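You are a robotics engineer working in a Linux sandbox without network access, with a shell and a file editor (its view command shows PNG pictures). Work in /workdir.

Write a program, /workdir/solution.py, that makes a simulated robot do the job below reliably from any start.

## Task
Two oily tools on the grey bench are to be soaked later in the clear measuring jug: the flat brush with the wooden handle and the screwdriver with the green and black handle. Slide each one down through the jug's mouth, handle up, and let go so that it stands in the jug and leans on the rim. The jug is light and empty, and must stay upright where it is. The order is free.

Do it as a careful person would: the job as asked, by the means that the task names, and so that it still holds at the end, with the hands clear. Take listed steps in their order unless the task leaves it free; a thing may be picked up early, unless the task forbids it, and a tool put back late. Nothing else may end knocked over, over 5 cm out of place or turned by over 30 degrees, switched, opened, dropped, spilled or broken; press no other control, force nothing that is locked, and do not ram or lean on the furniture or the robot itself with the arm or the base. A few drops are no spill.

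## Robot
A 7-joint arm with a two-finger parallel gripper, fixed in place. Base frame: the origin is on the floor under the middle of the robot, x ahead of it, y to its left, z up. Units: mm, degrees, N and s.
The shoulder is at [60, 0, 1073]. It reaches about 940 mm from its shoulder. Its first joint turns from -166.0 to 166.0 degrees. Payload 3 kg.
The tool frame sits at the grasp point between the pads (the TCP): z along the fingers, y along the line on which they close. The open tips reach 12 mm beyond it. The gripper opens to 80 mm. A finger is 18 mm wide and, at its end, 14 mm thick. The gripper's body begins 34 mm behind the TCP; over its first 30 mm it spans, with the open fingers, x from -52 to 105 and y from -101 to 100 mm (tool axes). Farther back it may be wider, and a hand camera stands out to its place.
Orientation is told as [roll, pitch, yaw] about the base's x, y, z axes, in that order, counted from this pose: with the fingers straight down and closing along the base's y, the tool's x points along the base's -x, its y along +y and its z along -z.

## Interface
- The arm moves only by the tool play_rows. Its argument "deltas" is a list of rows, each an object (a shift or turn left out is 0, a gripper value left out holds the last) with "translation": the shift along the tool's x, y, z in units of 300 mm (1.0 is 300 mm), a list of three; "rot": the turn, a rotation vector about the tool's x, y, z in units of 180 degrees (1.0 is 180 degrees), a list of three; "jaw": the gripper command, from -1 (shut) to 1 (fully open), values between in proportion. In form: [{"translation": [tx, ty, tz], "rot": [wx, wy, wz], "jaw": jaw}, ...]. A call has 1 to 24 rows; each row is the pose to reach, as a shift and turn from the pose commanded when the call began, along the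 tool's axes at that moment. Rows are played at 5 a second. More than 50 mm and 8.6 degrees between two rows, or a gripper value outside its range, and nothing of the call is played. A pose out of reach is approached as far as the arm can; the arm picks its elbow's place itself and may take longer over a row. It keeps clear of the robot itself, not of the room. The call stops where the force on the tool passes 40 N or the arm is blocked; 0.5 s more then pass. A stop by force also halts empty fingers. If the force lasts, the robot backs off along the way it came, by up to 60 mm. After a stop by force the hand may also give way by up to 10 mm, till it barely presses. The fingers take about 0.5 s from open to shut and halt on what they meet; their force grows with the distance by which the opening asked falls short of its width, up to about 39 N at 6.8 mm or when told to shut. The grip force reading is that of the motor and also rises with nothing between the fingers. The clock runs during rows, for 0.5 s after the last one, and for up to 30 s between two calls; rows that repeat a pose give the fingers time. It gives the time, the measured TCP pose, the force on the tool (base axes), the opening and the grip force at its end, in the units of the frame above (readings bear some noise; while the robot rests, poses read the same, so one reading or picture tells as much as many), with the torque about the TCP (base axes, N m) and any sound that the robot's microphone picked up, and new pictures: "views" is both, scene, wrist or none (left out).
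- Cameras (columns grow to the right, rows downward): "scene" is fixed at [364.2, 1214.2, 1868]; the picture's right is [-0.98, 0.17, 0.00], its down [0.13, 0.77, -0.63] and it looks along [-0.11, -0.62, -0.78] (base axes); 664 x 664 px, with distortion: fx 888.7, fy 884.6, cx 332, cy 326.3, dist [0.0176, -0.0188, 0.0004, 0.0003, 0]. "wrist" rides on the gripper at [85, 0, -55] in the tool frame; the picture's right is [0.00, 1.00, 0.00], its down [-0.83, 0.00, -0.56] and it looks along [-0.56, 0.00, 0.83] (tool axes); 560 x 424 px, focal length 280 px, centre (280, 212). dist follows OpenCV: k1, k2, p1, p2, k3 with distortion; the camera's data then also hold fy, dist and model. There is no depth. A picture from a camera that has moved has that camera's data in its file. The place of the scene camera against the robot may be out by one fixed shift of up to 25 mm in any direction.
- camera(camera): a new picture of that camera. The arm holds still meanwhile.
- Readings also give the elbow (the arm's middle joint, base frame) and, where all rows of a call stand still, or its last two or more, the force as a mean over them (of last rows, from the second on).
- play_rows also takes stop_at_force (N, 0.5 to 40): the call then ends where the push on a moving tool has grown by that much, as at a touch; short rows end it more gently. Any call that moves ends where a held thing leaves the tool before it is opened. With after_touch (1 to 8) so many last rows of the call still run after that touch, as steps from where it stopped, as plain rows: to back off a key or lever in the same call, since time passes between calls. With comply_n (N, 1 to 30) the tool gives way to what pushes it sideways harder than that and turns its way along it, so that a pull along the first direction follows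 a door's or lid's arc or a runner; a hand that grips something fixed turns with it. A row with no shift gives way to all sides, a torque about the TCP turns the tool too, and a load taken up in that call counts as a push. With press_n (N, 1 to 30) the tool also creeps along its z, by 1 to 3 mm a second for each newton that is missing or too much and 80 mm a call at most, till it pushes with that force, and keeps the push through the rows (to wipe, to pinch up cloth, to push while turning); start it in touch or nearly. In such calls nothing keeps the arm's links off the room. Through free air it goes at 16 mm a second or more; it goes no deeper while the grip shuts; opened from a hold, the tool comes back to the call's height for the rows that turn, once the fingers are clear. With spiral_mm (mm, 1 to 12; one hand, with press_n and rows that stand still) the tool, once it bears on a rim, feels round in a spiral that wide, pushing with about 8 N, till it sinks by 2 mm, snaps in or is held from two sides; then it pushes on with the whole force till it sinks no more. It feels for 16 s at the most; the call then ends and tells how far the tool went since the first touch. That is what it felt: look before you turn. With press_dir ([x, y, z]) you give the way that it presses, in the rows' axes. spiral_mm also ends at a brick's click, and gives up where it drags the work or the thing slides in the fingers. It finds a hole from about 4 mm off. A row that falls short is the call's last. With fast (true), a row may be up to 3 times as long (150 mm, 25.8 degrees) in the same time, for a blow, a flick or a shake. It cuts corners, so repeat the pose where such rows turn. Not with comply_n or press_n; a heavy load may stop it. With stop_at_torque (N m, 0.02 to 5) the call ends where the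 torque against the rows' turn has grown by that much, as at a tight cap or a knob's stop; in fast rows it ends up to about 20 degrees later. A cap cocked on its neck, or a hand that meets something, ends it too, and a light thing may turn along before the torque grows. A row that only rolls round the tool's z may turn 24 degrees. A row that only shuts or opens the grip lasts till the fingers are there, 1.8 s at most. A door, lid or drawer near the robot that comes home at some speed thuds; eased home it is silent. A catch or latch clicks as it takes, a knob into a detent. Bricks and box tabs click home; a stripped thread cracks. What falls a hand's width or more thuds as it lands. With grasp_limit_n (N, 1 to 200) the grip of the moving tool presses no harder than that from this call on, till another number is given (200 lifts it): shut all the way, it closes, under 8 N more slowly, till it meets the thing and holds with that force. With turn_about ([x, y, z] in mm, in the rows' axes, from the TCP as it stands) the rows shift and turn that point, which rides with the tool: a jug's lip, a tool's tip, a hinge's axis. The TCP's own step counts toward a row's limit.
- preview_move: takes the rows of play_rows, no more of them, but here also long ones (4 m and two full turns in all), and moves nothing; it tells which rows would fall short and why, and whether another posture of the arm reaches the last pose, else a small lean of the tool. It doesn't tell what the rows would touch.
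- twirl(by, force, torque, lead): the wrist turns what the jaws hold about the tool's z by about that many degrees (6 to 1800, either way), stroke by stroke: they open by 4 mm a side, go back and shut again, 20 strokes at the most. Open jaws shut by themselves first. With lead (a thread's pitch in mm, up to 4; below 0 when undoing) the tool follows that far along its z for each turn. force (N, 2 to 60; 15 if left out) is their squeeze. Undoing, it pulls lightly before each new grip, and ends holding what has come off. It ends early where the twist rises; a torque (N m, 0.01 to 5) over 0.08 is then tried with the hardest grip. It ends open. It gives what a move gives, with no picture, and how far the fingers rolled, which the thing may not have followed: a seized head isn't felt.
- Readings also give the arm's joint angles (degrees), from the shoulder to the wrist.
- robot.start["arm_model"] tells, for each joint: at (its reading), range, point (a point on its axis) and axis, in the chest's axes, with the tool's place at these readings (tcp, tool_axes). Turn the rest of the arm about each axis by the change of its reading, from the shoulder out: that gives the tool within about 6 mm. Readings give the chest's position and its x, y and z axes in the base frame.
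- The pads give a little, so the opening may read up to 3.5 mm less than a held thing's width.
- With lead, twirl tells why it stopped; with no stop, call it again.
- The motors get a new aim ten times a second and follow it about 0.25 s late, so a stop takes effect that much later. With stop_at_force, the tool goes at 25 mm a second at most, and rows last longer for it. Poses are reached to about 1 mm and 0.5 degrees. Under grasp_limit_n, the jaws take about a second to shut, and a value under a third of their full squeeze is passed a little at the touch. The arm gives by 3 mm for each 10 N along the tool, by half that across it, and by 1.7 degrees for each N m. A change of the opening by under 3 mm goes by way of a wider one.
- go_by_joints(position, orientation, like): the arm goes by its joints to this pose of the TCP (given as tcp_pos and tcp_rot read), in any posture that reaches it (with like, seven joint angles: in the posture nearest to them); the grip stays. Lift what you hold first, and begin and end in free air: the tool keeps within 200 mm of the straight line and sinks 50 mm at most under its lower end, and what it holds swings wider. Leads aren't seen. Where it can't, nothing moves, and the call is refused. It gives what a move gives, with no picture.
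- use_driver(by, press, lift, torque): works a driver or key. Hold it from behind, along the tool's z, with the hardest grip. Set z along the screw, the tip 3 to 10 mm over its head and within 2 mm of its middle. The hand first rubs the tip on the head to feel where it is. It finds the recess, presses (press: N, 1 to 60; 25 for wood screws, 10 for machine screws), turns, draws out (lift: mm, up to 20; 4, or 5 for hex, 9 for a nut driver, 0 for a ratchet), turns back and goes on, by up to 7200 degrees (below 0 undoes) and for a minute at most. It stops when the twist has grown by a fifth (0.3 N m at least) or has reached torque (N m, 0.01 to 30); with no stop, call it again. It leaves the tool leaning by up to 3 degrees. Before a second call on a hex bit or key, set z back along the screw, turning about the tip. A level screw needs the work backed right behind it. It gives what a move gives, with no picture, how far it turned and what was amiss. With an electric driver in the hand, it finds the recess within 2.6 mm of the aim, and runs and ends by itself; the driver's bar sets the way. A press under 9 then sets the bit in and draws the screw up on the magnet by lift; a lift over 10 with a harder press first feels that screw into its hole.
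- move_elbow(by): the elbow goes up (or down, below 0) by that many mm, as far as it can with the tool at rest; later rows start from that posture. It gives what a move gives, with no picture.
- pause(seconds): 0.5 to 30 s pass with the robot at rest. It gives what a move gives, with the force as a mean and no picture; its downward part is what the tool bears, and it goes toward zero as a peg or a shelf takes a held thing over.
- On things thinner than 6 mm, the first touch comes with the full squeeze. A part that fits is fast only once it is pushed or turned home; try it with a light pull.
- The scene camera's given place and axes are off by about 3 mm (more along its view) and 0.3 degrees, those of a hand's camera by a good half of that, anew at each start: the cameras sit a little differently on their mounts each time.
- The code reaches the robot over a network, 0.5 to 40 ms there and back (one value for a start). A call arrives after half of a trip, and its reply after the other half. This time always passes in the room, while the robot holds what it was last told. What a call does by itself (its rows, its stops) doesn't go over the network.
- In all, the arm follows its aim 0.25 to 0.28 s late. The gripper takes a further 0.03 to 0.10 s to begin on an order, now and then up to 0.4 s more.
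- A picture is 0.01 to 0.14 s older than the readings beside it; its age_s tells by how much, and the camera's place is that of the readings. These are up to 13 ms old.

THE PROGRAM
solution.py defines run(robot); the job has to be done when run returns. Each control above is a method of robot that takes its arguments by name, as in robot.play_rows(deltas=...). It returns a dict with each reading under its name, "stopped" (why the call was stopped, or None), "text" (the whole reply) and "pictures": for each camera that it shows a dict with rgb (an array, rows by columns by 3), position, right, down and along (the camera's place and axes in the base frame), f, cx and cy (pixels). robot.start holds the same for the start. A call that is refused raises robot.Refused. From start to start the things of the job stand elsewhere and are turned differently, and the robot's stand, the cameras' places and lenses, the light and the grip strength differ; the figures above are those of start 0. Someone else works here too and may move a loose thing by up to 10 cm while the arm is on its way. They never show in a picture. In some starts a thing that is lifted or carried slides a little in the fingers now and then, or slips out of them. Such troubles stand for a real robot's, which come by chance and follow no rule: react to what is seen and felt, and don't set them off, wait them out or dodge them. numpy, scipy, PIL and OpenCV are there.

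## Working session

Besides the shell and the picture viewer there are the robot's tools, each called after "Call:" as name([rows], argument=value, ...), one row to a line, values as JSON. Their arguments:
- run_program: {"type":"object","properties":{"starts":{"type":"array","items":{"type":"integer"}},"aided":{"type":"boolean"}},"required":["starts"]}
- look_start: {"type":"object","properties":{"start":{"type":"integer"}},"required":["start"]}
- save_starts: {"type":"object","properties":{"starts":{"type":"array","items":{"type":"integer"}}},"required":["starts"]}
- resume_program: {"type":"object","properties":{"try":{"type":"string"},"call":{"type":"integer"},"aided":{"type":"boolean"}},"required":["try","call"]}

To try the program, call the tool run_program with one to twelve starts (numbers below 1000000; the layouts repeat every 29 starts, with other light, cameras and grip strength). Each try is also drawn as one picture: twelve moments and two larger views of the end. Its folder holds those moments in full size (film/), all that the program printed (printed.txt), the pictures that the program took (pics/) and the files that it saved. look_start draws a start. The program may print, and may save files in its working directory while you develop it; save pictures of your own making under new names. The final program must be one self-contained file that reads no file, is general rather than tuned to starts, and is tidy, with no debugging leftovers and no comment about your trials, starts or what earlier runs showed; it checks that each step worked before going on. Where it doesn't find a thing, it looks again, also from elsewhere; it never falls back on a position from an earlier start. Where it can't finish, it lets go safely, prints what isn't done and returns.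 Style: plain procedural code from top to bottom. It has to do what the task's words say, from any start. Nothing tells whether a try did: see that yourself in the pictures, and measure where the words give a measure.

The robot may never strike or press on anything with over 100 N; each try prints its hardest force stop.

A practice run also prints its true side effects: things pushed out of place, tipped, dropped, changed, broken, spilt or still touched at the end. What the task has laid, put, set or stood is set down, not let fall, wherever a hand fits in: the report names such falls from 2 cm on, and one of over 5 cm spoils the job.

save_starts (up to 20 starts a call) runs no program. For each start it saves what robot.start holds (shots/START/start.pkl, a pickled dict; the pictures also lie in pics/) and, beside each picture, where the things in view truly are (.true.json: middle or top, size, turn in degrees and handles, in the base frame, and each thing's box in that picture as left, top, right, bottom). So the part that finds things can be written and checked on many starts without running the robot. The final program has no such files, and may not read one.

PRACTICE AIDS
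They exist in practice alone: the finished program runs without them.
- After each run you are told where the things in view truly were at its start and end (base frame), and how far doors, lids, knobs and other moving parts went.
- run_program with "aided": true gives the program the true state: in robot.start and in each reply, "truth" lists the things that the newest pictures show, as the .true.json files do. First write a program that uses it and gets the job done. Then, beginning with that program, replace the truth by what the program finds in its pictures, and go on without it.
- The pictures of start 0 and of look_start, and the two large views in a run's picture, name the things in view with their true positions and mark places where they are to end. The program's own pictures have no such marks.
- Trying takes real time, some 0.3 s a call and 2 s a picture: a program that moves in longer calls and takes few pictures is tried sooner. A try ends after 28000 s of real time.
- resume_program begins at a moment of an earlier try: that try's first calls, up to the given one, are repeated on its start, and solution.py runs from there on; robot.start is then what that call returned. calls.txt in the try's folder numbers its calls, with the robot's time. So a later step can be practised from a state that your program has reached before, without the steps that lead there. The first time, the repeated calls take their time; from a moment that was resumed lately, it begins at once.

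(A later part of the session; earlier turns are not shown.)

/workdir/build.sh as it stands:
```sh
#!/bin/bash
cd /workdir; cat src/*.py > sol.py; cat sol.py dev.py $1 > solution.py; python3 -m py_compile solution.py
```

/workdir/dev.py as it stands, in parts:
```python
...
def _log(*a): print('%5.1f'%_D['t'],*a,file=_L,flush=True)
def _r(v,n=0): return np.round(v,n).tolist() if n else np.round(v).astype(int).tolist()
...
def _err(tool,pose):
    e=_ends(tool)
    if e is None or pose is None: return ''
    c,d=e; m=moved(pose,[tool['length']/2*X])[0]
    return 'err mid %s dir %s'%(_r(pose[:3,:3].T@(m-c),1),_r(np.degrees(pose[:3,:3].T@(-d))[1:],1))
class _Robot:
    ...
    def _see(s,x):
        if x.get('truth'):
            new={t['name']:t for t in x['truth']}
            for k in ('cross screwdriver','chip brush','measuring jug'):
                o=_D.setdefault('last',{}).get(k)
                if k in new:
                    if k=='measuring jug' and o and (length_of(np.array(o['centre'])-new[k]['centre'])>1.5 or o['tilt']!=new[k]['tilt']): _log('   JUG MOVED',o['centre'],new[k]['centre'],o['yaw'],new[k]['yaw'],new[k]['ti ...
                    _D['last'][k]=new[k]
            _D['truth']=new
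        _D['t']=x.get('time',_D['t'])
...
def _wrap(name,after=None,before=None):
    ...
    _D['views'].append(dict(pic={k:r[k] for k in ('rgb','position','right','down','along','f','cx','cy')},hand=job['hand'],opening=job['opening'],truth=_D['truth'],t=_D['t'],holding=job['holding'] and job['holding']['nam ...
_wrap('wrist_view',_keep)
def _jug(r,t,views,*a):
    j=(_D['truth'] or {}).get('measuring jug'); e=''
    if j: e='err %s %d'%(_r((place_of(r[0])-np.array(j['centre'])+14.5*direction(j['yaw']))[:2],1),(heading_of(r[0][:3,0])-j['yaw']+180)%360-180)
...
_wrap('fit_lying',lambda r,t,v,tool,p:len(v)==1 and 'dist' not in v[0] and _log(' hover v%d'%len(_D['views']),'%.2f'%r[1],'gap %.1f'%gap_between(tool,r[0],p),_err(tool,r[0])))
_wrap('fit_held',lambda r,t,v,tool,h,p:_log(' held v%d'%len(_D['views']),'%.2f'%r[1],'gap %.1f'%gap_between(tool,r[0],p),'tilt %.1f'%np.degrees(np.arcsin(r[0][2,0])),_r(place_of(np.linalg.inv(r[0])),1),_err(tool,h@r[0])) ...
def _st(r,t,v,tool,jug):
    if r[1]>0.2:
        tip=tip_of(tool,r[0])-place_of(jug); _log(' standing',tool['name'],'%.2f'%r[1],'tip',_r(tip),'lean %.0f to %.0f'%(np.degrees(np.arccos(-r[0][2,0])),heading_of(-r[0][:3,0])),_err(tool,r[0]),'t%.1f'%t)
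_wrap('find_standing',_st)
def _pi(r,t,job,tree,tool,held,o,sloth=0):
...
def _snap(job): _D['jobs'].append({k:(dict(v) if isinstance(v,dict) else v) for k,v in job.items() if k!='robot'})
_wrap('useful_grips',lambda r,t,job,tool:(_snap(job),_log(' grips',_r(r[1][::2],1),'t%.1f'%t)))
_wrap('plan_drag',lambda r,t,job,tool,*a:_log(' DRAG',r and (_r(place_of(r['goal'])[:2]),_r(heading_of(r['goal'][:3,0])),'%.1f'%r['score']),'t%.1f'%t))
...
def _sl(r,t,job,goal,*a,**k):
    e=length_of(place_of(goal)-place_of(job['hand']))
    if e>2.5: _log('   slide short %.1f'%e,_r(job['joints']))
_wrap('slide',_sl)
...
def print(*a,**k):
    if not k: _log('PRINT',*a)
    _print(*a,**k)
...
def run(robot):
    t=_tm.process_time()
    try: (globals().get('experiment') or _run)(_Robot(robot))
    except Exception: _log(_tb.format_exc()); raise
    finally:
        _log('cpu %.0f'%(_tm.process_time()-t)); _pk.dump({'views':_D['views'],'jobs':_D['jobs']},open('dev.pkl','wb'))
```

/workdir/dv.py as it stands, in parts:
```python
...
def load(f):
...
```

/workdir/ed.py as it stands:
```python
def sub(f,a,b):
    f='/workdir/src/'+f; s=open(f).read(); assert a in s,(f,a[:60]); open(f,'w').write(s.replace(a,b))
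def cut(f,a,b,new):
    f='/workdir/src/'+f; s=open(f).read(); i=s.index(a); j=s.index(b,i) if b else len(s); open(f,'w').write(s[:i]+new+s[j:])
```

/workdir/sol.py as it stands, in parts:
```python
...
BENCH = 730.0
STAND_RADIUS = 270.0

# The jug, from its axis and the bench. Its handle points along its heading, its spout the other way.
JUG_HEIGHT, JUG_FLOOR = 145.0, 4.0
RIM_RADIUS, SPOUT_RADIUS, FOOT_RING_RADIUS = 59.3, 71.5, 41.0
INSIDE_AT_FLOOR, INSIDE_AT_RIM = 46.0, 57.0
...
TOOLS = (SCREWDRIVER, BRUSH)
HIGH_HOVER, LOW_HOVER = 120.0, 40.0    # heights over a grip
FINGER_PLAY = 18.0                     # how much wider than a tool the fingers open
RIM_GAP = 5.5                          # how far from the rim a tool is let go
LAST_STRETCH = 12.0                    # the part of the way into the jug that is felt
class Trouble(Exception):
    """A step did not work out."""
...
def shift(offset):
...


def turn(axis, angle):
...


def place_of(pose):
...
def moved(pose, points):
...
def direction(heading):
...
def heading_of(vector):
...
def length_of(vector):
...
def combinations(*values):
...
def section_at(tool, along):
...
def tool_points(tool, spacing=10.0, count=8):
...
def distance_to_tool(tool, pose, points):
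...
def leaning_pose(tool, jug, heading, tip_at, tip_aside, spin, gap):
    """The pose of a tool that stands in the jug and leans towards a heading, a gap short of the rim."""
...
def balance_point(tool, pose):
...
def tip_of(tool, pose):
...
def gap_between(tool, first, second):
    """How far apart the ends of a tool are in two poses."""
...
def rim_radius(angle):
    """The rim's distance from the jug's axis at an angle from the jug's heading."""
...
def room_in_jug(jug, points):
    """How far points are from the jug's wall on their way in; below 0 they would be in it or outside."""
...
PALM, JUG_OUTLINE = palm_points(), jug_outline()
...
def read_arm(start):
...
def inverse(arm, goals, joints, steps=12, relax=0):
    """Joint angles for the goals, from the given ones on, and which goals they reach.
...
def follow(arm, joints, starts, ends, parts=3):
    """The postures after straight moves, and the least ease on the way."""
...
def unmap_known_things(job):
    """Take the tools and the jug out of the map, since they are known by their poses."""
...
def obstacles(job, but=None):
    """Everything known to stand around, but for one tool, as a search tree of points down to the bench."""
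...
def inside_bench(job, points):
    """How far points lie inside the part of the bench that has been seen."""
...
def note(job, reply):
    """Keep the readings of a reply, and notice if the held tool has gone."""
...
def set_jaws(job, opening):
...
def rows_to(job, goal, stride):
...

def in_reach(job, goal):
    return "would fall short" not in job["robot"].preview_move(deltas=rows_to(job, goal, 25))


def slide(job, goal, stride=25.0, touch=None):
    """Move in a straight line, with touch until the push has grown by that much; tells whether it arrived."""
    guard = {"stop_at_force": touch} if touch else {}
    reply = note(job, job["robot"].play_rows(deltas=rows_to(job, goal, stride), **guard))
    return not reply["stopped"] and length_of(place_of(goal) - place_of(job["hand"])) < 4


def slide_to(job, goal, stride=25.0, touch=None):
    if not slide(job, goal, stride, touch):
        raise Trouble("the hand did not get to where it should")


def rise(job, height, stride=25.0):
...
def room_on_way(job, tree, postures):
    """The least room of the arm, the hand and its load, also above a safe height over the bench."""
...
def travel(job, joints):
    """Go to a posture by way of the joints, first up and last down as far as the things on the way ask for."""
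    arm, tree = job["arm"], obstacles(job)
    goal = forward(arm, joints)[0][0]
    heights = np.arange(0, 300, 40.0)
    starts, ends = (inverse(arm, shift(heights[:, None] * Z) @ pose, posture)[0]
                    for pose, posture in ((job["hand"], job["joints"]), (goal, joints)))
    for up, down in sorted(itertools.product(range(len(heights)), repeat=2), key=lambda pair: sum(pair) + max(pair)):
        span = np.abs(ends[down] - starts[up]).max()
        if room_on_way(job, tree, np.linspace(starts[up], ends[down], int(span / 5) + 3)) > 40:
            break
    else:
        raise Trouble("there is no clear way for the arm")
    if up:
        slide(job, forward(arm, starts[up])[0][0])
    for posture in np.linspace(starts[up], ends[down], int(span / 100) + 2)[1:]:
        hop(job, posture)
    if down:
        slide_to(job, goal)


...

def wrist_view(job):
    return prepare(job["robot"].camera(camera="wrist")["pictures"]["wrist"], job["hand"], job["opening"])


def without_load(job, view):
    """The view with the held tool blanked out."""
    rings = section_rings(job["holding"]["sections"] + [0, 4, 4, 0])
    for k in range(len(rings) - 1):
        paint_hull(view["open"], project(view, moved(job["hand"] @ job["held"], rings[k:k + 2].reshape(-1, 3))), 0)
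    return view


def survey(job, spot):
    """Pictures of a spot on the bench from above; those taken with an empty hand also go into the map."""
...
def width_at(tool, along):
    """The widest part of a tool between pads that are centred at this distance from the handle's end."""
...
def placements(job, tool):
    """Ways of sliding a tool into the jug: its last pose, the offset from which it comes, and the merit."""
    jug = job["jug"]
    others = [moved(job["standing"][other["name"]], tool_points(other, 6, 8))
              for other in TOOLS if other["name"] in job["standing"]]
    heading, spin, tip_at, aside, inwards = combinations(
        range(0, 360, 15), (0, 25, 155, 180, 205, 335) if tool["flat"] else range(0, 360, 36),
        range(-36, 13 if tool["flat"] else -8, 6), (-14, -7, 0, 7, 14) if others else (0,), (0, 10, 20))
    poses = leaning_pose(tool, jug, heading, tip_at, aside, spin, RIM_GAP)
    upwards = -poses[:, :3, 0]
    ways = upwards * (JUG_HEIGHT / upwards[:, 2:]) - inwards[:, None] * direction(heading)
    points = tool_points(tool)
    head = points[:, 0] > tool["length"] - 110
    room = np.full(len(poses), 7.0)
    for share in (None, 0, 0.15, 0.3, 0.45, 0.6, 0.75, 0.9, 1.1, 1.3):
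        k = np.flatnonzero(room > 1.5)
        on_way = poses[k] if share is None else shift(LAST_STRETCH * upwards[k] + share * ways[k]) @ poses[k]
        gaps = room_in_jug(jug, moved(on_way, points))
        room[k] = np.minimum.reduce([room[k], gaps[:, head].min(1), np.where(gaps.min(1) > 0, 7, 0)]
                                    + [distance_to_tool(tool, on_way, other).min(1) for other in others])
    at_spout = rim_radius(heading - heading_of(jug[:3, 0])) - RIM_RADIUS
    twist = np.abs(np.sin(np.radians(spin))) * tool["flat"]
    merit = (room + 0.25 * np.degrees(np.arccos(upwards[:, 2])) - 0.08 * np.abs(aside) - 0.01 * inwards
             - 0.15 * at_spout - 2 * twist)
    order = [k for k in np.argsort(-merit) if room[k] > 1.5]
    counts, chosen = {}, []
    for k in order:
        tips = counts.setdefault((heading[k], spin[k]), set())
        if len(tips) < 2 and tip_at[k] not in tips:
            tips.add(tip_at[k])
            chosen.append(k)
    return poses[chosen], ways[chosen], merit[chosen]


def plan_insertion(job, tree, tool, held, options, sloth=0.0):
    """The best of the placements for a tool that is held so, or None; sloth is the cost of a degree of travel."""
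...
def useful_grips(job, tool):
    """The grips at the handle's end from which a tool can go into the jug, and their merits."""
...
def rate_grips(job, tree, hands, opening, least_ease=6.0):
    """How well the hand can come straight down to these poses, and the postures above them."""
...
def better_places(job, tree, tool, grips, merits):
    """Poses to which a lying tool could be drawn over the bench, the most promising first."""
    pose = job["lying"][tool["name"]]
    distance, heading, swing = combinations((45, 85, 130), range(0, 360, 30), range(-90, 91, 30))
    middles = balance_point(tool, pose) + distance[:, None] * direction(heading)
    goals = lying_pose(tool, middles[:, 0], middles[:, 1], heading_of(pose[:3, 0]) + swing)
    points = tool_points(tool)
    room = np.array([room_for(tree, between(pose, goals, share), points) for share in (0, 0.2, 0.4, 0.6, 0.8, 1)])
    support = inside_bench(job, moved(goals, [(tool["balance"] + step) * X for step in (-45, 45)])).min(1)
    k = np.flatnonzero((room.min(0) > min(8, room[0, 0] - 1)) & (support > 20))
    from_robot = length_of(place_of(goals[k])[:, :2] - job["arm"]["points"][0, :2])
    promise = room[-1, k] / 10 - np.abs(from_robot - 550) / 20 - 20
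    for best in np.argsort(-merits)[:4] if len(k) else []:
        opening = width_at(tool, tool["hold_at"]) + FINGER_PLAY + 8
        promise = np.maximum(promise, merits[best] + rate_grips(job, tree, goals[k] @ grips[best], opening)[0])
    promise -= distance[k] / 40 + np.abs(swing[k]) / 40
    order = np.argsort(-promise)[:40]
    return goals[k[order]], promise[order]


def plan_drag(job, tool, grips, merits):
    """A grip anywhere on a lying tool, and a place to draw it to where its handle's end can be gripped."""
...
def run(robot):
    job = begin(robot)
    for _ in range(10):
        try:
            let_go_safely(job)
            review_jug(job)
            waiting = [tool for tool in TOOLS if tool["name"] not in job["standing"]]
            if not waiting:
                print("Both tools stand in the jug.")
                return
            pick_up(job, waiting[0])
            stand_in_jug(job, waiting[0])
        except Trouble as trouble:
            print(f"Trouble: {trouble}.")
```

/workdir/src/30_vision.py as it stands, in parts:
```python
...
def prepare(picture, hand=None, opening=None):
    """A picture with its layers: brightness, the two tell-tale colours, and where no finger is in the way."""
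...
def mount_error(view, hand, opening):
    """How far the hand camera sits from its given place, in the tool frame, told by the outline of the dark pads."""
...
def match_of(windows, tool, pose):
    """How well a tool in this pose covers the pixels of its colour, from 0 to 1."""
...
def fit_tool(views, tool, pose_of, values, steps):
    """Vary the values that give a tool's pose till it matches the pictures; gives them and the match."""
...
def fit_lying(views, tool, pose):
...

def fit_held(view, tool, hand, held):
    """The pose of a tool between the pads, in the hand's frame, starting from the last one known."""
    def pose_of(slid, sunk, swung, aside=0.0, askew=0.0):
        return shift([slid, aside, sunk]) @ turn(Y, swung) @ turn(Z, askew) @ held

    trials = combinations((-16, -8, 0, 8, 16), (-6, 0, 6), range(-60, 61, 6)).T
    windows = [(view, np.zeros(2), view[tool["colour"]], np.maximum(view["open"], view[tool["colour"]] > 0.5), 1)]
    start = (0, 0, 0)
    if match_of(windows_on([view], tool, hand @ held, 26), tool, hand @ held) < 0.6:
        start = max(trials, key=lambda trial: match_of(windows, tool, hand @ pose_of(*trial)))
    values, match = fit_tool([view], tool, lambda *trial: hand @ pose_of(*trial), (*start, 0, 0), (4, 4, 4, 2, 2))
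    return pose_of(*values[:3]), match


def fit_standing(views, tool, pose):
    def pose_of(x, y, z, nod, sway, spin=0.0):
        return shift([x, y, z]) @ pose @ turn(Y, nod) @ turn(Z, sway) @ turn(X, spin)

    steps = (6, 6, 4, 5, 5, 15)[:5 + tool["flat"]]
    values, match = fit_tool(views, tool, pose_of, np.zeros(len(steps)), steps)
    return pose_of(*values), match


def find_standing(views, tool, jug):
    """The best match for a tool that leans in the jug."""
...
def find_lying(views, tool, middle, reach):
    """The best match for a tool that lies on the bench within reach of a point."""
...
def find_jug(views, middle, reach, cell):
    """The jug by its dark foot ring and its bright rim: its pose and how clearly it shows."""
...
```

```bash
cd /workdir && python3 - <<'E'
from ed import *
# in-hand fit
cut('30_vision.py','def fit_held(','def fit_standing(','''def find_held(view, tool, hand, held):
    """The pose of a tool between the pads, in the hand's frame, searched widely around the expected one."""
    def pose_of(slid, sunk, swung, aside=0.0, askew=0.0):
        return shift([slid, aside, sunk]) @ turn(Y, swung) @ turn(Z, askew) @ held

    trials = combinations((-16, -8, 0, 8, 16), (-6, 0, 6), range(-60, 61, 6)).T
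    windows = [(view, np.zeros(2), view[tool["colour"]], np.maximum(view["open"], view[tool["colour"]] > 0.5), 1)]
    start = max(trials, key=lambda trial: match_of(windows, tool, hand @ pose_of(*trial)) - abs(trial[2]) / 300)
    values, match = fit_tool([view], tool, lambda *trial: hand @ pose_of(*trial), (*start, 0, 0), (4, 4, 4, 2, 2))
    return pose_of(*values[:3]), match


def fit_held(view, tool, hand, held):
    """The same for a tool that has at most swung a little about the pads or, if it is round, slid along itself."""
    def pose_of(aside, askew, swung, slid=0.0):
        return turn(Y, swung) @ shift(aside * Y) @ turn(Z, askew) @ held @ shift(slid * X)

    steps = (1.5, 1.5, 4, 3)[:4 - tool["flat"]]
    values, match = fit_tool([view], tool, lambda *trial: hand @ pose_of(*trial), np.zeros(len(steps)), steps)
    return pose_of(0, 0, *values[2:]), match


''')
# moving
cut('40_move.py','def in_reach(','def slide(','')
cut('40_move.py','def slide(','def slide_to(','''def slide(job, goal, stride=25.0, touch=None):
    """Move in a straight line, with touch until the push has grown by that much; tells whether it arrived."""
    guard = {"stop_at_force": touch} if touch else {}
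    for tolerance in (2.5, 5.0):
        if note(job, job["robot"].play_rows(deltas=rows_to(job, goal, stride), **guard))["stopped"]:
            break
        if length_of(place_of(goal) - place_of(job["hand"])) < tolerance:
            return True
    return False


''')
cut('40_move.py','    starts, ends = (inverse(arm, shift(heights','    if up:','''    starts, ends = (postures[np.cumprod(reached | (heights == 0)) > 0] for postures, reached in (
        inverse(arm, shift(heights[:, None] * Z) @ pose, posture)
        for pose, posture in ((job["hand"], job["joints"]), (goal, joints))))
    for up, down in sorted(np.ndindex(len(starts), len(ends)), key=lambda pair: sum(pair) + max(pair)):
        span = np.abs(ends[down] - starts[up]).max()
        if room_on_way(job, tree, np.linspace(starts[up], ends[down], int(span / 5) + 3)) > 40:
            break
    else:
        raise Trouble("there is no clear way for the arm")
''')
cut('40_move.py','def wrist_view(','def without_load(','''def wrist_view(job):
    picture = job["robot"].camera(camera="wrist")["pictures"]["wrist"]
    position = picture["position"] + job["hand"][:3, :3] @ job["mount error"]
    return prepare({**picture, "position": position}, job["hand"], job["opening"])


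def scene_view(job):
    return prepare(job["robot"].camera(camera="scene")["pictures"]["scene"])


''')
# placements
cut('50_plan.py','    heading, spin, tip_at, aside, inwards = combinations(','    counts, chosen','''    heading, spin, tip_at, aside, inwards = combinations(
        range(0, 360, 15), (0, 25, 155, 180, 205, 335) if tool["flat"] else range(0, 360, 36),
        range(-36, 13 if tool["flat"] else -8, 6), (-14, -7, 0, 7, 14) if others else (0,), (0, 15, 30))
    poses = leaning_pose(tool, jug, heading, tip_at, aside, spin, RIM_GAP)
    upwards = -poses[:, :3, 0]
    ways = upwards * (JUG_HEIGHT / upwards[:, 2:]) - inwards[:, None] * direction(heading)
    points = tool_points(tool)
    doubt = np.interp(points[:, 0], (0, 80, tool["length"]), (2, 4, 10))
    shares = (None, 0, 0.15, 0.3, 0.45, 0.6, 0.75, 0.9, 1.1, 1.3)
    rooms = np.full((len(shares), len(poses)), 1.4)
    for room, share in zip(rooms, shares):
        k = np.flatnonzero(rooms.min(0) > 0.2)
        on_way = poses[k] if share is None else shift(LAST_STRETCH * upwards[k] + share * ways[k]) @ poses[k]
        room[k] = np.minimum.reduce([room[k], (room_in_jug(jug, moved(on_way, points)) / doubt).min(1)]
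                                    + [distance_to_tool(tool, on_way, other).min(1) / 7 for other in others])
    at_spout = rim_radius(heading - heading_of(jug[:3, 0])) - RIM_RADIUS
    twist = np.abs(np.sin(np.radians(spin))) * tool["flat"]
    merit = (5 * rooms.min(0) + 5 * rooms.mean(0) + 0.25 * np.degrees(np.arccos(upwards[:, 2]))
             - 0.08 * np.abs(aside) - 0.01 * inwards - 0.15 * at_spout - 2 * twist)
    order = [k for k in np.argsort(-merit) if rooms[:, k].min() > 0.2]
''')
sub('50_plan.py','''    promise -= distance[k] / 40 + np.abs(swing[k]) / 40
''','''    promise += np.minimum(support[k], EDGE_MARGIN + 20) / 8 - distance[k] / 40 - np.abs(swing[k]) / 40
''')
sub('00_head.py','''RIM_GAP = ''','''EDGE_MARGIN = 90.0                     # how far inside the bench's edge a tool should lie when it is lifted
RIM_GAP = ''')
E
cat > src/60_steps.py <<'E'


# ---------------------------------------------------------------- the steps of the job

def unvisited_spot(job, visited):
    """A spot well inside the bench that is not near any of those that have been looked at, or None."""
    distance, heading = combinations((420, 600, 780), range(-90, 91, 15))
    spots = distance[:, None] * direction(heading) + BENCH * Z
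    if not len(job["bench"]):
        return None if visited else spots[np.argmin(np.abs(heading))]
    spots = spots[inside_bench(job, spots) > 120]
    apart = np.min([length_of((spots - spot)[:, :2]) for spot in visited] + [np.full(len(spots), 999)], axis=0)
    return spots[apart.argmax()] if (apart > 200).any() else None


def look_for(job, name, find, guess):
    """Survey where a thing was last seen, then where the scene camera shows it, then the rest of the bench.

    A find counts once it was made from nearly straight above. Gives the pose and the pictures.
    """
    spot, visited = job["last seen"].get(name), []
    for _ in range(10):
        if spot is None:
            spot = guess(scene_view(job))
            if spot is None or any(length_of((spot - other)[:2]) < 60 for other in visited):
                spot = unvisited_spot(job, visited)
            if spot is None:
                break
        visited.append(spot)
        views = survey(job, spot)
        pose, spot = find(views, spot)
        if spot is not None:
            job["last seen"][name] = spot
            if length_of((spot - visited[-1])[:2]) < 130:
                return pose, views
    raise Trouble(f"the {name} was not found")


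def spot_jug(views, middle=SCENE_MIDDLE, reach=800):
    """The jug's pose and its place, or None for both if it does not show clearly."""
    jug, clarity = find_jug(views, middle, reach, 1.0 if len(views) > 1 else 1.6)
    return (jug, place_of(jug)) if clarity > 0.17 else (None, None)


def spot_tool(views, tool, middle=SCENE_MIDDLE, reach=900):
    """A lying tool's pose and its place, or None for both if it does not show clearly."""
    pose, match = find_lying(views, tool, middle, reach)
    return (pose, balance_point(tool, pose)) if match > 0.45 else (None, None)


def locate_jug(job):
    jug, views = look_for(job, "jug", lambda views, spot: spot_jug(views, spot, 330),
                          lambda view: spot_jug([view])[1])
    if job["holding"]:
        offset = place_of(jug) - place_of(job["jug"])
        job["standing"] = {name: shift(offset) @ pose for name, pose in job["standing"].items()}
        if length_of(offset) < 10:
            jug = shift(offset) @ job["jug"]
    job["jug"] = jug
    unmap_known_things(job)
    return views


def jug_has_stayed(job):
    """Whether the scene camera shows the jug where it showed it before; None if the jug is hidden from it."""
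    before, now = job["jug in scene"], spot_jug([scene_view(job)], place_of(job["jug"]), 150)[1]
    if now is None:
        return None
    job["jug in scene"] = now
    return before is not None and length_of(now - before) < 6


def locate_tool(job, tool):
    job["lying"][tool["name"]], _ = look_for(job, tool["name"], lambda views, spot: spot_tool(views, tool, spot, 350),
                                             lambda view: spot_tool([view], tool)[1])
    unmap_known_things(job)


def take_hold(job, tool, grip, joints):
    """Come down on a lying tool, looking again on the way, and shut the fingers on it."""
    name, along = tool["name"], grip[0, 3]
    pose, width = job["lying"][name], width_at(tool, along)
    travel(job, joints)
    set_jaws(job, width + FINGER_PLAY)
    slide_to(job, shift(LOW_HOVER * Z) @ pose @ grip, touch=8)
    seen, match = fit_lying([wrist_view(job)], tool, pose)
    if match < 0.45 or gap_between(tool, seen, pose) > 12:
        raise Trouble(f"the {name} no longer lies where it lay")
    slide(job, seen @ grip, 5, touch=4)
    if job["hand"][2, 3] > (seen @ grip)[2, 3] + 3:
        raise Trouble(f"the fingers did not get down around the {name}")
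    set_jaws(job, 0)
    if not 2 * section_at(tool, along + np.array([-8, 8]))[:, 2].min() - 4 < job["opening"] < width + 5:
        set_jaws(job, width + FINGER_PLAY)
        raise Trouble(f"the fingers did not get hold of the {name}")
    del job["lying"][name]
    job["holding"], job["held"], job["gripped at"] = tool, np.linalg.inv(grip), (job["hand"], job["joints"])


def open_fingers(job):
    job["holding"] = None
    set_jaws(job, job["opening"] + FINGER_PLAY - 2)


def drag(job, tool, plan):
    take_hold(job, tool, plan["grip"], plan["joints"])
    job["last seen"][tool["name"]] = balance_point(tool, plan["goal"])
    rise(job, 3)
    slide(job, shift(3 * Z) @ plan["goal"] @ plan["grip"], 8, touch=10)
    slide(job, shift(-3 * Z) @ job["hand"], 1.5, touch=3)
    open_fingers(job)
    rise(job, HIGH_HOVER)


def pick_up(job, tool):
    """Lift a tool by its handle's end; from an awkward place or the bench's edge, draw it to a better one first."""
    for drags in range(5):
        locate_tool(job, tool)
        pose = job["lying"][tool["name"]]
        grips, merits = useful_grips(job, tool)
        opening = width_at(tool, tool["hold_at"]) + FINGER_PLAY
        score, above = rate_grips(job, obstacles(job, but=tool), pose @ grips, opening)
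        best = np.argmax(score + merits)
        possible = np.isfinite(score[best])
        good = merits[best] > merits.max() - 6 and inside_bench(job, balance_point(tool, pose)) > EDGE_MARGIN
        plan = None if possible and (good or drags > 1) else plan_drag(job, tool, grips, merits)
        if plan:
            drag(job, tool, plan)
        elif possible:
            take_hold(job, tool, grips[best], above[best])
            job["held as seen"], job["match"] = find_held(wrist_view(job), tool, job["hand"], job["held"])
            if job["match"] < 0.5 or gap_between(tool, job["held as seen"], job["held"]) > 20:
                open_fingers(job)
                raise Trouble(f"the {tool['name']} is not held by its handle's end")
            rise(job, HIGH_HOVER, 10)
            return
        else:
            break
    raise Trouble(f"the handle of the {tool['name']} cannot be reached")


def check_hold(job):
    """See how the tool sits in the fingers now, compared with the last look; gives how far its ends have moved."""
    tool, before, view = job["holding"], job["held as seen"], wrist_view(job)
    seen, match = fit_held(view, tool, job["hand"], before)
    if match < job["match"] - 0.15:
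        seen, match = max((seen, match + 0.1), find_held(view, tool, job["hand"], before), key=lambda fit: fit[1])
    if match < 0.55:
        raise Trouble(f"the {tool['name']} does not show in the fingers as it should")
    gap = gap_between(tool, seen, before)
    if gap > 5.5:
        job["held"], job["held as seen"] = seen @ np.linalg.inv(before) @ job["held"], seen
    return gap


def bring_over_jug(job, tool):
    """Carry the held tool to where its way into the jug begins; gives the plan for that way."""
    check_hold(job)
    for _ in range(3):
        plan = plan_insertion(job, obstacles(job), tool, job["held"], placements(job, tool), 0.015)
        if plan is None:
            break
        travel(job, plan["joints"])
        if check_hold(job) < 15:
            return plan
    raise Trouble(f"the {tool['name']} cannot go into the jug as it is held")


def lower_into_jug(job, tool, plan, just_surveyed):
    """Slide the held tool down through the mouth till it touches the floor; backs out and says so if it cannot."""
    near = shift(-LAST_STRETCH * plan["pose"][:3, 0]) @ plan["pose"]
    trail = []
    for share in (1.4, 1.0, 0.5, 0.0):
        trail.append(job["hand"])
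        hand = shift(share * plan["way"]) @ near @ np.linalg.inv(job["held"])
        if not slide(job, hand, 10, touch=3 if share < 1.4 else None):
            break
        if share >= 1 and jug_has_stayed(job) not in ((True, None) if just_surveyed else (True,)):
            break
        if 0 < share < 1.4 and check_hold(job) > 25:
            break
    else:
        trail.append(job["hand"])
        slide(job, plan["pose"] @ shift(8 * X) @ np.linalg.inv(job["held"]), 1.0, touch=2)
        if abs(tip_of(tool, job["hand"] @ job["held"])[2] - tip_of(tool, plan["pose"])[2]) < 10:
            return True
    for hand in trail[:0:-1]:
        slide(job, hand, 10)
    return False


def stand_in_jug(job, tool):
    """Carry the held tool to the jug, slide it in and let go."""
    for attempt in range(4):
        if attempt:
            locate_jug(job)
        if lower_into_jug(job, tool, bring_over_jug(job, tool), just_surveyed=attempt > 0):
            job["standing"][tool["name"]] = job["hand"] @ job["held"]
            open_fingers(job)
            slide(job, job["hand"] @ shift(-50 * Z), 6)
            rise(job, 70)
            return
    raise Trouble(f"the {tool['name']} did not go into the jug")


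def review_jug(job):
    """Look at the jug and note which tools stand in it; gives those that do not."""
    views = locate_jug(job)
    job["standing"] = {}
    for tool in TOOLS:
        pose, match = find_standing(views, tool, job["jug"])
        tip = tip_of(tool, pose) - place_of(job["jug"])
        if match > 0.4 and length_of(tip[:2]) < INSIDE_AT_RIM and tip[2] < 30 and -pose[2, 0] > 0.7:
            job["standing"][tool["name"]] = pose
            job["lying"].pop(tool["name"], None)
    unmap_known_things(job)
    return [tool for tool in TOOLS if tool["name"] not in job["standing"]]


def let_go_safely(job):
    """Lay a tool that is still held back where it came from, and raise the hand."""
    if job["holding"]:
        hand, joints = job["gripped at"]
        if length_of(place_of(hand) - place_of(job["hand"])) > 10:
            travel(job, follow(job["arm"], joints, hand[None], (shift(HIGH_HOVER * Z) @ hand)[None])[0][0])
            slide(job, hand, 5, touch=8)
        if length_of(place_of(hand) - place_of(job["hand"])) > 15:
            raise Trouble(f"the {job['holding']['name']} could not be laid back")
        open_fingers(job)
    if job["hand"][2, 3] < BENCH + HIGH_HOVER:
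        rise(job, HIGH_HOVER)


def begin(robot):
    job = {"robot": robot, "arm": read_arm(robot.start), "clutter": np.zeros((0, 3)), "bench": np.zeros((0, 3)),
           "jug": None, "lying": {}, "standing": {}, "holding": None}
    note(job, robot.start)
    wrist, scene = (prepare(robot.start["pictures"][camera]) for camera in ("wrist", "scene"))
    eye = shift(wrist["position"])
    eye[:3, :3] = Rotation.from_matrix(np.column_stack([wrist["right"], wrist["down"], wrist["along"]])).as_matrix()
    job["eye"], job["mount error"] = np.linalg.inv(job["hand"]) @ eye, mount_error(wrist, job["hand"], job["opening"])
    job["last seen"] = {tool["name"]: spot_tool([scene], tool)[1] for tool in TOOLS}
    job["last seen"]["jug"] = job["jug in scene"] = spot_jug([scene])[1]
    return job


def run(robot):
    job = begin(robot)
    waiting, tries = list(TOOLS), {tool["name"]: 0 for tool in TOOLS}
    for _ in range(16):
        try:
            let_go_safely(job)
            waiting = review_jug(job)
            if not waiting:
                print("Both tools stand in the jug.")
                return
            tool = min(waiting, key=lambda tool: tries[tool["name"]] // 5)
            if tries[tool["name"]] >= 8:
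                break
            tries[tool["name"]] += 1
            pick_up(job, tool)
            stand_in_jug(job, tool)
        except Trouble as trouble:
            print(f"Trouble: {trouble}.")
    try:
        let_go_safely(job)
    except Trouble as trouble:
        print(f"Trouble: {trouble}.")
    print("Not seen standing in the jug: the " + " and the ".join(tool["name"] for tool in waiting) + ".")
E
python3 - <<'E'
from ed import *
sub('00_head.py','STAND_RADIUS = 270.0\n','STAND_RADIUS = 270.0\nSCENE_MIDDLE = (450.0, 150.0)          # the middle of the region that is searched in the scene picture\n')
s=open('/workdir/dev.py').read()
s=s.replace("_wrap('fit_held',lambda r,t,v,tool,h,p:_log(' held v%d'","for _n in ('fit_held','find_held'): _wrap(_n,lambda r,t,v,tool,h,p,_n=_n:_log(' '+_n+' v%d'")
s=s.replace("_wrap('wrist_view',_keep)","""_wrap('wrist_view',_keep)
_wrap('scene_view',lambda r,t,job:_D.setdefault('scenes',[]).append(dict(pic={k:v for k,v in r.items() if k not in ('grey','green','wood','open')},t=_D['t'],truth=_D['truth'],joints=job['joints'],jug=job['jug'])))
_wrap('mount_error',lambda r,*a:_log(' mount',_r(r,1)))""")
s=s.replace("'jobs':_D['jobs']}","'jobs':_D['jobs'],'scenes':_D.get('scenes',[])}")
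s=s.replace("if e>2.5: _log","if e>3.5: _log")
s=s.replace("_log(' grips',_r(r[1][::2],1),","_log(' grips',_r(r[1][::2],1),'edge %.0f'%inside_bench(job,balance_point(tool,job['lying'][tool['name']])),")
open('/workdir/dev.py','w').write(s)
E
./build.sh; cat > rep.py <<'E'
import sys,glob,re
# compact report of a batch: rep.py 013
for f in sorted(glob.glob('runs/%s_start*/dev.txt'%sys.argv[1]),key=lambda f:int(re.findall(r'start(\d+)',f)[0])):
    L=open(f).read().splitlines(); ev=[]
    for l in L:
        t=l[:5].strip(); b=l[6:].strip()
        if b.startswith('PRINT'): ev.append('[%s %s]'%(t.split('.')[0],b[6:].replace('Trouble: ','').replace('the ','')[:42]))
        elif b.startswith('DRAG'): ev.append('drag' if 'None' not in b else 'nodrag')
        elif b.startswith('take'): m=re.findall(r'take (\w+) \[([-\d.]+),.*z \[([-\d.]+), ([-\d.]+)',b)[0]; ev.append('%s@%.0f/%s'%(m[0][:2],float(m[1]),m[2]))
        elif b.startswith('JUG MOVED'): n=list(map(float,re.findall(r'-?[\d.]+',b))); ev.append('JUG%+.0f,%+.0f'%(n[3]-n[0],n[4]-n[1])+(' TILT%d'%n[8] if n[8] else ''))
        elif b.startswith('plan'): m=re.findall(r"lean (\d+) to (-?\d+)', 'hand tilt (\d+)",b); ev.append('P%s>%s/h%s'%m[0] if m else 'NOPLAN')
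        elif b.startswith('jug') and ' n1 ' in b and not b.startswith('jug v0'): ev.append('s'+b.split()[3][1:])
        elif b.startswith('jug') and ' n2 ' in b: ev.append('L'+b.split()[3][1:])
        elif b.startswith('REFUSED'): ev.append('REF')
        elif b.startswith('stop') and 'as much as was asked' not in b and 'left the tool' not in b: ev.append('STOP(%s)'%b[10:70])
        elif 'Traceback' in l: ev.append('CRASH '+L[-3][:150])
    st=[re.findall(r'standing (\w\w).* ([\d.]+) tip (.*) lean (\d+) to (-?\d+)',l) for l in L[-4:]]
    print(re.findall(r'start(\d+)',f)[0]+':',' '.join(ev),*['%s %s %s>%s'%(s[0][0],s[0][2].replace(' ',''),s[0][3],s[0][4]) for s in st if s])
E
python3 - <<'E'
import pickle,time
from sol import *
D=pickle.load(open('runs/012_start9/dev.pkl','rb'))
for j,tool in ((D['jobs'][1],TOOLS[0]),(D['jobs'][-1],TOOLS[1])):
    t=time.time(); p,w,m=placements(j,tool); print(len(p),time.time()-t)
    for k in range(0,24,4): print(m[k].round(1),(tip_of(tool,p[k])-place_of(j['jug'])).round(),heading_of(-p[k][:3,0]).round(),np.degrees(np.arccos(-p[k][2,0])).round(),w[k].round())
E
```

```text
480 0.4749758243560791
19.9 [-29.  -8.   5.] 15.0 25.0 [ 64.  17. 145.]
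19.9 [29.  8.  5.] -165.0 25.0 [-64. -17. 145.]
19.9 [ 21. -21.   5.] 135.0 25.0 [-47.  47. 145.]
19.9 [26. 15.  5.] -150.0 25.0 [-58. -33. 145.]
19.9 [26. 15.  5.] -150.0 25.0 [-58. -33. 145.]
19.9 [ -8. -29.   5.] 75.0 25.0 [ 17.  64. 145.]
50 1.1064374446868896
12.8 [-6.  2.  6.] 165.0 15.0 [-24.   6. 145.]
12.1 [-12.   0.   6.] 180.0 13.0 [-19.   0. 145.]
10.4 [-12.   9.   7.] -150.0 14.0 [-18. -10. 145.]
10.3 [-14.  -6.   7.] 135.0 14.0 [-15.  15. 145.]
9.9 [-6.  0.  6.] 180.0 15.0 [-25.   0. 145.]
9.4 [-17.  -6.   7.] 150.0 12.0 [  0.  -0. 145.]
```

```bash
cd /workdir && python3 - <<'E'
s=open('/workdir/dev.py').read()
s=s.replace("""_err(tool,r[0]),'t%.1f'%t)
_wrap('find_standing',_st)""","""_err(tool,r[0]),'rim %.1f'%distance_to_tool(tool,r[0],moved(jug,JUG_OUTLINE[:120]*[.96,.96,1])).min())
_wrap('find_standing',_st)""")
open('/workdir/dev.py','w').write(s)
s=open('rep.py').read()
s=s.replace("lean (\\d+) to (-?\\d+)',l) for l in L[-4:]]","lean (\\d+) to (-?\\d+).*rim (.*)',l) for l in L[-4:]]").replace("['%s %s %s>%s'%(s[0][0],s[0][2].replace(' ',''),s[0][3],s[0][4])","['%s %s %s>%s r%s'%(s[0][0],s[0][2].replace(' ',''),s[0][3],s[0][4],s[0][5])")
open('rep.py','w').write(s)
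E
./build.sh
```

```text
(no output)
```

Call:
run_program(starts=[1,4,6,7,8,9,10,11], aided=true)

```text
start 1: the program ran to its end; ended at 380 s after 242 calls; force stops 0; side effects: none; picture: runs/013_start1/film.png
truly, at the start (base frame, mm): chip brush middle [539.0, 714.0, 738.0], turned -8.0 degrees; measuring jug middle [408.0, 329.0, 802.0], turned -74.0 degrees; cross screwdriver middle [387.0, 96.0, 745.0], turned 66.0 degrees; aluminium blank middle [557.0, 197.0, 771.0], turned -90.0 degrees; aluminium blank middle [557.0, 282.0, 771.0], turned -90.0 degrees; aluminium blank middle [607.0, 282.0, 771.0], turned -90.0 degrees
truly, at the end (base frame, mm): chip brush middle [539.0, 714.0, 738.0], turned -8.0 degrees; measuring jug middle [408.0, 329.0, 802.0], turned -74.0 degrees; cross screwdriver middle [407.0, 346.0, 824.0], turned -152.0 degrees; aluminium blank middle [557.0, 282.0, 771.0], turned -90.0 degrees; aluminium blank middle [557.0, 197.0, 771.0], turned -90.0 degrees; aluminium blank middle [607.0, 282.0, 771.0], turned -90.0 degrees; blank rack middle [582.0, 240.0, 741.0], turned -90.0 degrees; light switch middle [628.0, 45.0, 782.0], turned to 60.0 degrees (shut 0.0, open 60.0); milled heart middle [583.0, 478.0, 743.0], turned -93.0 degrees; main switch middle [702.0, 42.0, 795.0], turned to 90.0 degrees (shut 0.0, open 90.0); parts tray middle [582.0, 480.0, 739.0], turned -89.0 degrees; vice switch middle [628.0, -25.0, 782.0], turned to 0.0 degrees (shut 0.0, open 60.0); milled heart middle [583.0, 544.0, 743.0], turned -86.0 degrees
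truly, parts that move: light switch turns from 0 (shut) to 60 (open) degrees: 60 at the start, 60 to 60 on the way, 60 at the end; main switch turns from 0 (shut) to 90 (open) degrees: 90 at the start, 90 to 90 on the way, 90 at the end; vice switch turns from 0 (shut) to 60 (open) degrees: 0 at the start, 0 to 0 on the way, 0 at the end; program switch turns from 0 (shut) to 60 (open) degrees: 0 at the start, 0 to 0 on the way, 0 at the end; table button slides from 0 (shut) to 4 (open) mm: -0 at the start, -0 to -0 on the way, -0 at the end; reset button slides from 0 (shut) to 4 (open) mm: -0 at the start, -0 to -0 on the way, -0 at the end; stop button slides from 0 (shut) to 4 (open) mm: -0 at the start, -0 to -0 on the way, -0 at the end; start button slides from 0 (shut) to 4 (open) mm: -0 at the start, -0 to -0 on the way, -0 at the end
Trouble: the screwdriver no longer lies where it lay.
Trouble: the handle of the brush cannot be reached.
Trouble: the handle of the brush cannot be reached.
Trouble: the handle of the brush cannot be reached.
Trouble: the handle of the brush cannot be reached.
Trouble: the handle of the brush cannot be reached.
Trouble: the handle of the brush cannot be reached.
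Trouble: the handle of the brush cannot be reached.
Trouble: the handle of the brush cannot be reached.
Not seen standing in the jug: the brush.

start 4: the program ran to its end; ended at 337 s after 209 calls; force stops 0; side effects: none; picture: runs/013_start4/film.png
truly, at the start (base frame, mm): chip brush middle [514.0, 362.0, 738.0], turned 70.0 degrees; measuring jug middle [584.0, 126.0, 802.0], turned 171.0 degrees; cross screwdriver middle [909.0, -45.0, 745.0], turned -161.0 degrees
truly, at the end (base frame, mm): chip brush middle [565.0, 137.0, 839.0], turned -14.0 degrees; measuring jug middle [584.0, 126.0, 802.0], turned 171.0 degrees; cross screwdriver middle [608.0, 129.0, 825.0], turned -87.0 degrees; milled heart middle [756.0, 345.0, 743.0], turned 4.0 degrees
Trouble: the brush slipped out of the fingers.
Trouble: the brush slipped out of the fingers.
Both tools stand in the jug.

start 6: the program ran to its end; ended at 1006 s after 717 calls; force stops 0; side effects: none; picture: runs/013_start6/film.png
truly, at the start (base frame, mm): chip brush middle [643.0, 632.0, 738.0], turned 14.0 degrees; measuring jug middle [484.0, 438.0, 802.0], turned -16.0 degrees; cross screwdriver middle [349.0, -123.0, 745.0], turned 99.0 degrees
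truly, at the end (base frame, mm): chip brush middle [643.0, 632.0, 738.0], turned 14.0 degrees; measuring jug middle [484.0, 438.0, 802.0], turned -16.0 degrees; cross screwdriver middle [349.0, -123.0, 745.0], turned 99.0 degrees; emergency stop middle [700.0, -502.0, 807.0], slid to 0.0 (shut 0.0, open 8.0); stop button middle [629.0, -462.0, 775.0], slid to -0.0 (shut 0.0, open 4.0); reset button middle [629.0, -417.0, 775.0], slid to -0.0 (shut 0.0, open 4.0); start button middle [629.0, -507.0, 775.0], slid to -0.0 (shut 0.0, open 4.0); table button middle [629.0, -372.0, 775.0], slid to -0.0 (shut 0.0, open 4.0); program switch middle [628.0, -300.0, 782.0], turned to 0.0 degrees (shut 0.0, open 60.0); vice switch middle [628.0, -225.0, 782.0], turned to 0.0 degrees (shut 0.0, open 60.0); sponge middle [630.0, -640.0, 746.0]; light switch middle [628.0, -155.0, 782.0], turned to 60.0 degrees (shut 0.0, open 60.0); main switch middle [702.0, -158.0, 795.0], turned to 90.0 degrees (shut 0.0, open 90.0)
truly, parts that move: light switch turns from 0 (shut) to 60 (open) degrees: 60 at the start, 60 to 60 on the way, 60 at the end; vice switch turns from 0 (shut) to 60 (open) degrees: 0 at the start, 0 to 0 on the way, 0 at the end; main switch turns from 0 (shut) to 90 (open) degrees: 90 at the start, 90 to 90 on the way, 90 at the end; program switch turns from 0 (shut) to 60 (open) degrees: 0 at the start, 0 to 0 on the way, 0 at the end; table button slides from 0 (shut) to 4 (open) mm: -0 at the start, -0 to -0 on the way, -0 at the end; reset button slides from 0 (shut) to 4 (open) mm: -0 at the start, -0 to -0 on the way, -0 at the end; stop button slides from 0 (shut) to 4 (open) mm: -0 at the start, -0 to -0 on the way, -0 at the end; emergency stop slides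 from 0 (shut) to 8 (open) mm: 0 at the start, 0 to 0 on the way, 0 at the end
Trouble: the jug was not found.
Trouble: the jug was not found.
Trouble: the jug was not found.
Trouble: the jug was not found.
Trouble: the jug was not found.
Trouble: the jug was not found.
Trouble: the jug was not found.
Trouble: the jug was not found.
Trouble: the jug was not found.
Trouble: the jug was not found.
Trouble: the jug was not found.
Trouble: the jug was not found.
Trouble: the jug was not found.
Trouble: the jug was not found.
Trouble: the jug was not found.
Trouble: the jug was not found.
Not seen standing in the jug: the screwdriver and the brush.

start 7: the program ran to its end; ended at 432 s after 284 calls; force stops 0; side effects: none; picture: runs/013_start7/film.png
truly, at the start (base frame, mm): chip brush middle [885.0, 194.0, 738.0], turned -125.0 degrees; measuring jug middle [712.0, 52.0, 802.0], turned 120.0 degrees; cross screwdriver middle [468.0, -107.0, 745.0], turned -30.0 degrees
truly, at the end (base frame, mm): chip brush middle [885.0, 194.0, 738.0], turned -125.0 degrees; measuring jug middle [712.0, 52.0, 802.0], turned 120.0 degrees; cross screwdriver middle [726.0, 42.0, 822.0], turned 159.0 degrees; milled heart middle [769.0, -140.0, 743.0], turned -131.0 degrees; milled heart middle [722.0, -187.0, 743.0], turned -138.0 degrees; parts tray middle [723.0, -185.0, 739.0], turned -134.0 degrees; aluminium blank middle [565.0, -307.0, 771.0], turned -135.0 degrees; aluminium blank middle [601.0, -342.0, 771.0], turned -135.0 degrees; blank rack middle [553.0, -355.0, 741.0], turned -135.0 degrees; aluminium blank middle [505.0, -367.0, 771.0], turned -135.0 degrees
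truly, parts that move: light switch turns from 0 (shut) to 60 (open) degrees: 60 at the start, 60 to 60 on the way, 60 at the end; main switch turns from 0 (shut) to 90 (open) degrees: 90 at the start, 90 to 90 on the way, 90 at the end; vice switch turns from 0 (shut) to 60 (open) degrees: 0 at the start, 0 to 0 on the way, 0 at the end; program switch turns from 0 (shut) to 60 (open) degrees: 0 at the start, 0 to 0 on the way, 0 at the end
Trouble: the screwdriver no longer lies where it lay.
Trouble: the handle of the brush cannot be reached.
Trouble: the handle of the brush cannot be reached.
Trouble: the handle of the brush cannot be reached.
Trouble: the handle of the brush cannot be reached.
Trouble: the handle of the brush cannot be reached.
Trouble: the handle of the brush cannot be reached.
Trouble: the handle of the brush cannot be reached.
Trouble: the handle of the brush cannot be reached.
Not seen standing in the jug: the brush.

start 8: the program ran to its end; ended at 260 s after 161 calls; force stops 0; side effects: none; picture: runs/013_start8/film.png
truly, at the start (base frame, mm): chip brush middle [366.0, 586.0, 738.0], turned -113.0 degrees; measuring jug middle [613.0, 683.0, 802.0], turned 20.0 degrees; cross screwdriver middle [414.0, 28.0, 745.0], turned -12.0 degrees; light switch middle [578.0, -55.0, 782.0], turned to 60.0 degrees (shut 0.0, open 60.0); vice switch middle [578.0, -125.0, 782.0], turned to 0.0 degrees (shut 0.0, open 60.0); main switch middle [652.0, -58.0, 795.0], turned to 90.0 degrees (shut 0.0, open 90.0); program switch middle [578.0, -200.0, 782.0], turned to 0.0 degrees (shut 0.0, open 60.0)
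truly, at the end (base frame, mm): chip brush middle [555.0, 666.0, 840.0], turned 15.0 degrees; measuring jug middle [613.0, 683.0, 802.0], turned 20.0 degrees; cross screwdriver middle [602.0, 668.0, 820.0], turned 109.0 degrees; milled heart middle [724.0, 444.0, 743.0], turned -86.0 degrees; milled heart middle [724.0, 378.0, 743.0], turned -93.0 degrees; parts tray middle [723.0, 380.0, 739.0], turned -89.0 degrees; aluminium blank middle [698.0, 182.0, 771.0], turned -90.0 degrees
truly, parts that move: light switch turns from 0 (shut) to 60 (open) degrees: 60 at the start, 60 to 60 on the way, 60 at the end; vice switch turns from 0 (shut) to 60 (open) degrees: 0 at the start, 0 to 0 on the way, 0 at the end; main switch turns from 0 (shut) to 90 (open) degrees: 90 at the start, 90 to 90 on the way, 90 at the end; program switch turns from 0 (shut) to 60 (open) degrees: 0 at the start, 0 to 0 on the way, 0 at the end; table button slides from 0 (shut) to 4 (open) mm: -0 at the start, -0 to -0 on the way, -0 at the end; reset button slides from 0 (shut) to 4 (open) mm: -0 at the start, -0 to -0 on the way, -0 at the end; stop button slides from 0 (shut) to 4 (open) mm: -0 at the start, -0 to -0 on the way, -0 at the end
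Both tools stand in the jug.

start 9: the program ran to its end; ended at 262 s after 156 calls; force stops 0; side effects: none; picture: runs/013_start9/film.png
truly, at the start (base frame, mm): chip brush middle [665.0, 493.0, 738.0], turned 12.0 degrees; measuring jug middle [326.0, 367.0, 802.0], turned 151.0 degrees; cross screwdriver middle [523.0, 34.0, 745.0], turned 88.0 degrees; light switch middle [528.0, -155.0, 782.0], turned to 60.0 degrees (shut 0.0, open 60.0)
truly, at the end (base frame, mm): chip brush middle [320.0, 396.0, 842.0], turned -60.0 degrees; measuring jug middle [326.0, 367.0, 802.0], turned 151.0 degrees; cross screwdriver middle [342.0, 363.0, 824.0], turned -151.0 degrees; milled heart middle [628.0, 344.0, 743.0], turned -86.0 degrees; milled heart middle [628.0, 278.0, 743.0], turned -93.0 degrees; parts tray middle [627.0, 280.0, 739.0], turned -89.0 degrees
truly, parts that move: light switch turns from 0 (shut) to 60 (open) degrees: 60 at the start, 60 to 60 on the way, 60 at the end; main switch turns from 0 (shut) to 90 (open) degrees: 90 at the start, 90 to 90 on the way, 90 at the end; vice switch turns from 0 (shut) to 60 (open) degrees: 0 at the start, 0 to 0 on the way, 0 at the end; program switch turns from 0 (shut) to 60 (open) degrees: 0 at the start, 0 to 0 on the way, 0 at the end; table button slides from 0 (shut) to 4 (open) mm: -0 at the start, -0 to -0 on the way, -0 at the end; reset button slides from 0 (shut) to 4 (open) mm: -0 at the start, -0 to -0 on the way, -0 at the end
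Both tools stand in the jug.

start 10: the program ran to its end; ended at 251 s after 152 calls; force stops 0; side effects: none; picture: runs/013_start10/film.png
truly, at the start (base frame, mm): chip brush middle [318.0, 322.0, 738.0], turned 105.0 degrees; measuring jug middle [540.0, 98.0, 802.0], turned 96.0 degrees; cross screwdriver middle [818.0, 116.0, 745.0], turned 156.0 degrees; milled heart middle [656.0, 391.0, 743.0], turned 4.0 degrees
truly, at the end (base frame, mm): chip brush middle [555.0, 124.0, 843.0], turned -105.0 degrees; measuring jug middle [540.0, 98.0, 802.0], turned 96.0 degrees; cross screwdriver middle [545.0, 82.0, 824.0], turned 163.0 degrees
Both tools stand in the jug.

start 11: the program ran to its end; ended at 30 s after 27 calls; force stops 0; side effects: none; picture: runs/013_start11/film.png
truly, at the start (base frame, mm): chip brush middle [915.0, 133.0, 738.0], turned -30.0 degrees; measuring jug middle [699.0, 74.0, 802.0], turned -51.0 degrees; cross screwdriver middle [441.0, -169.0, 745.0], turned 48.0 degrees; aluminium blank middle [584.0, -279.0, 771.0], turned -135.0 degrees
truly, at the end (base frame, mm): chip brush middle [915.0, 133.0, 738.0], turned -30.0 degrees; measuring jug middle [699.0, 74.0, 802.0], turned -51.0 degrees; cross screwdriver middle [441.0, -169.0, 745.0], turned 48.0 degrees; aluminium blank middle [644.0, -219.0, 771.0], turned -135.0 degrees; aluminium blank middle [584.0, -279.0, 771.0], turned -135.0 degrees; aluminium blank middle [679.0, -254.0, 771.0], turned -135.0 degrees; blank rack middle [631.0, -266.0, 741.0], turned -135.0 degrees
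Trouble: the jug was not found.
Trouble: the jug was not found.
Trouble: the jug was not found.
Trouble: the jug was not found.
Trouble: the jug was not found.
Trouble: the jug was not found.
Trouble: the jug was not found.
Trouble: the jug was not found.
Trouble: the jug was not found.
Trouble: the jug was not found.
Trouble: the jug was not found.
Trouble: the jug was not found.
Trouble: the jug was not found.
Trouble: the jug was not found.
Trouble: the jug was not found.
Trouble: the jug was not found.
Not seen standing in the jug: the screwdriver and the brush.
```

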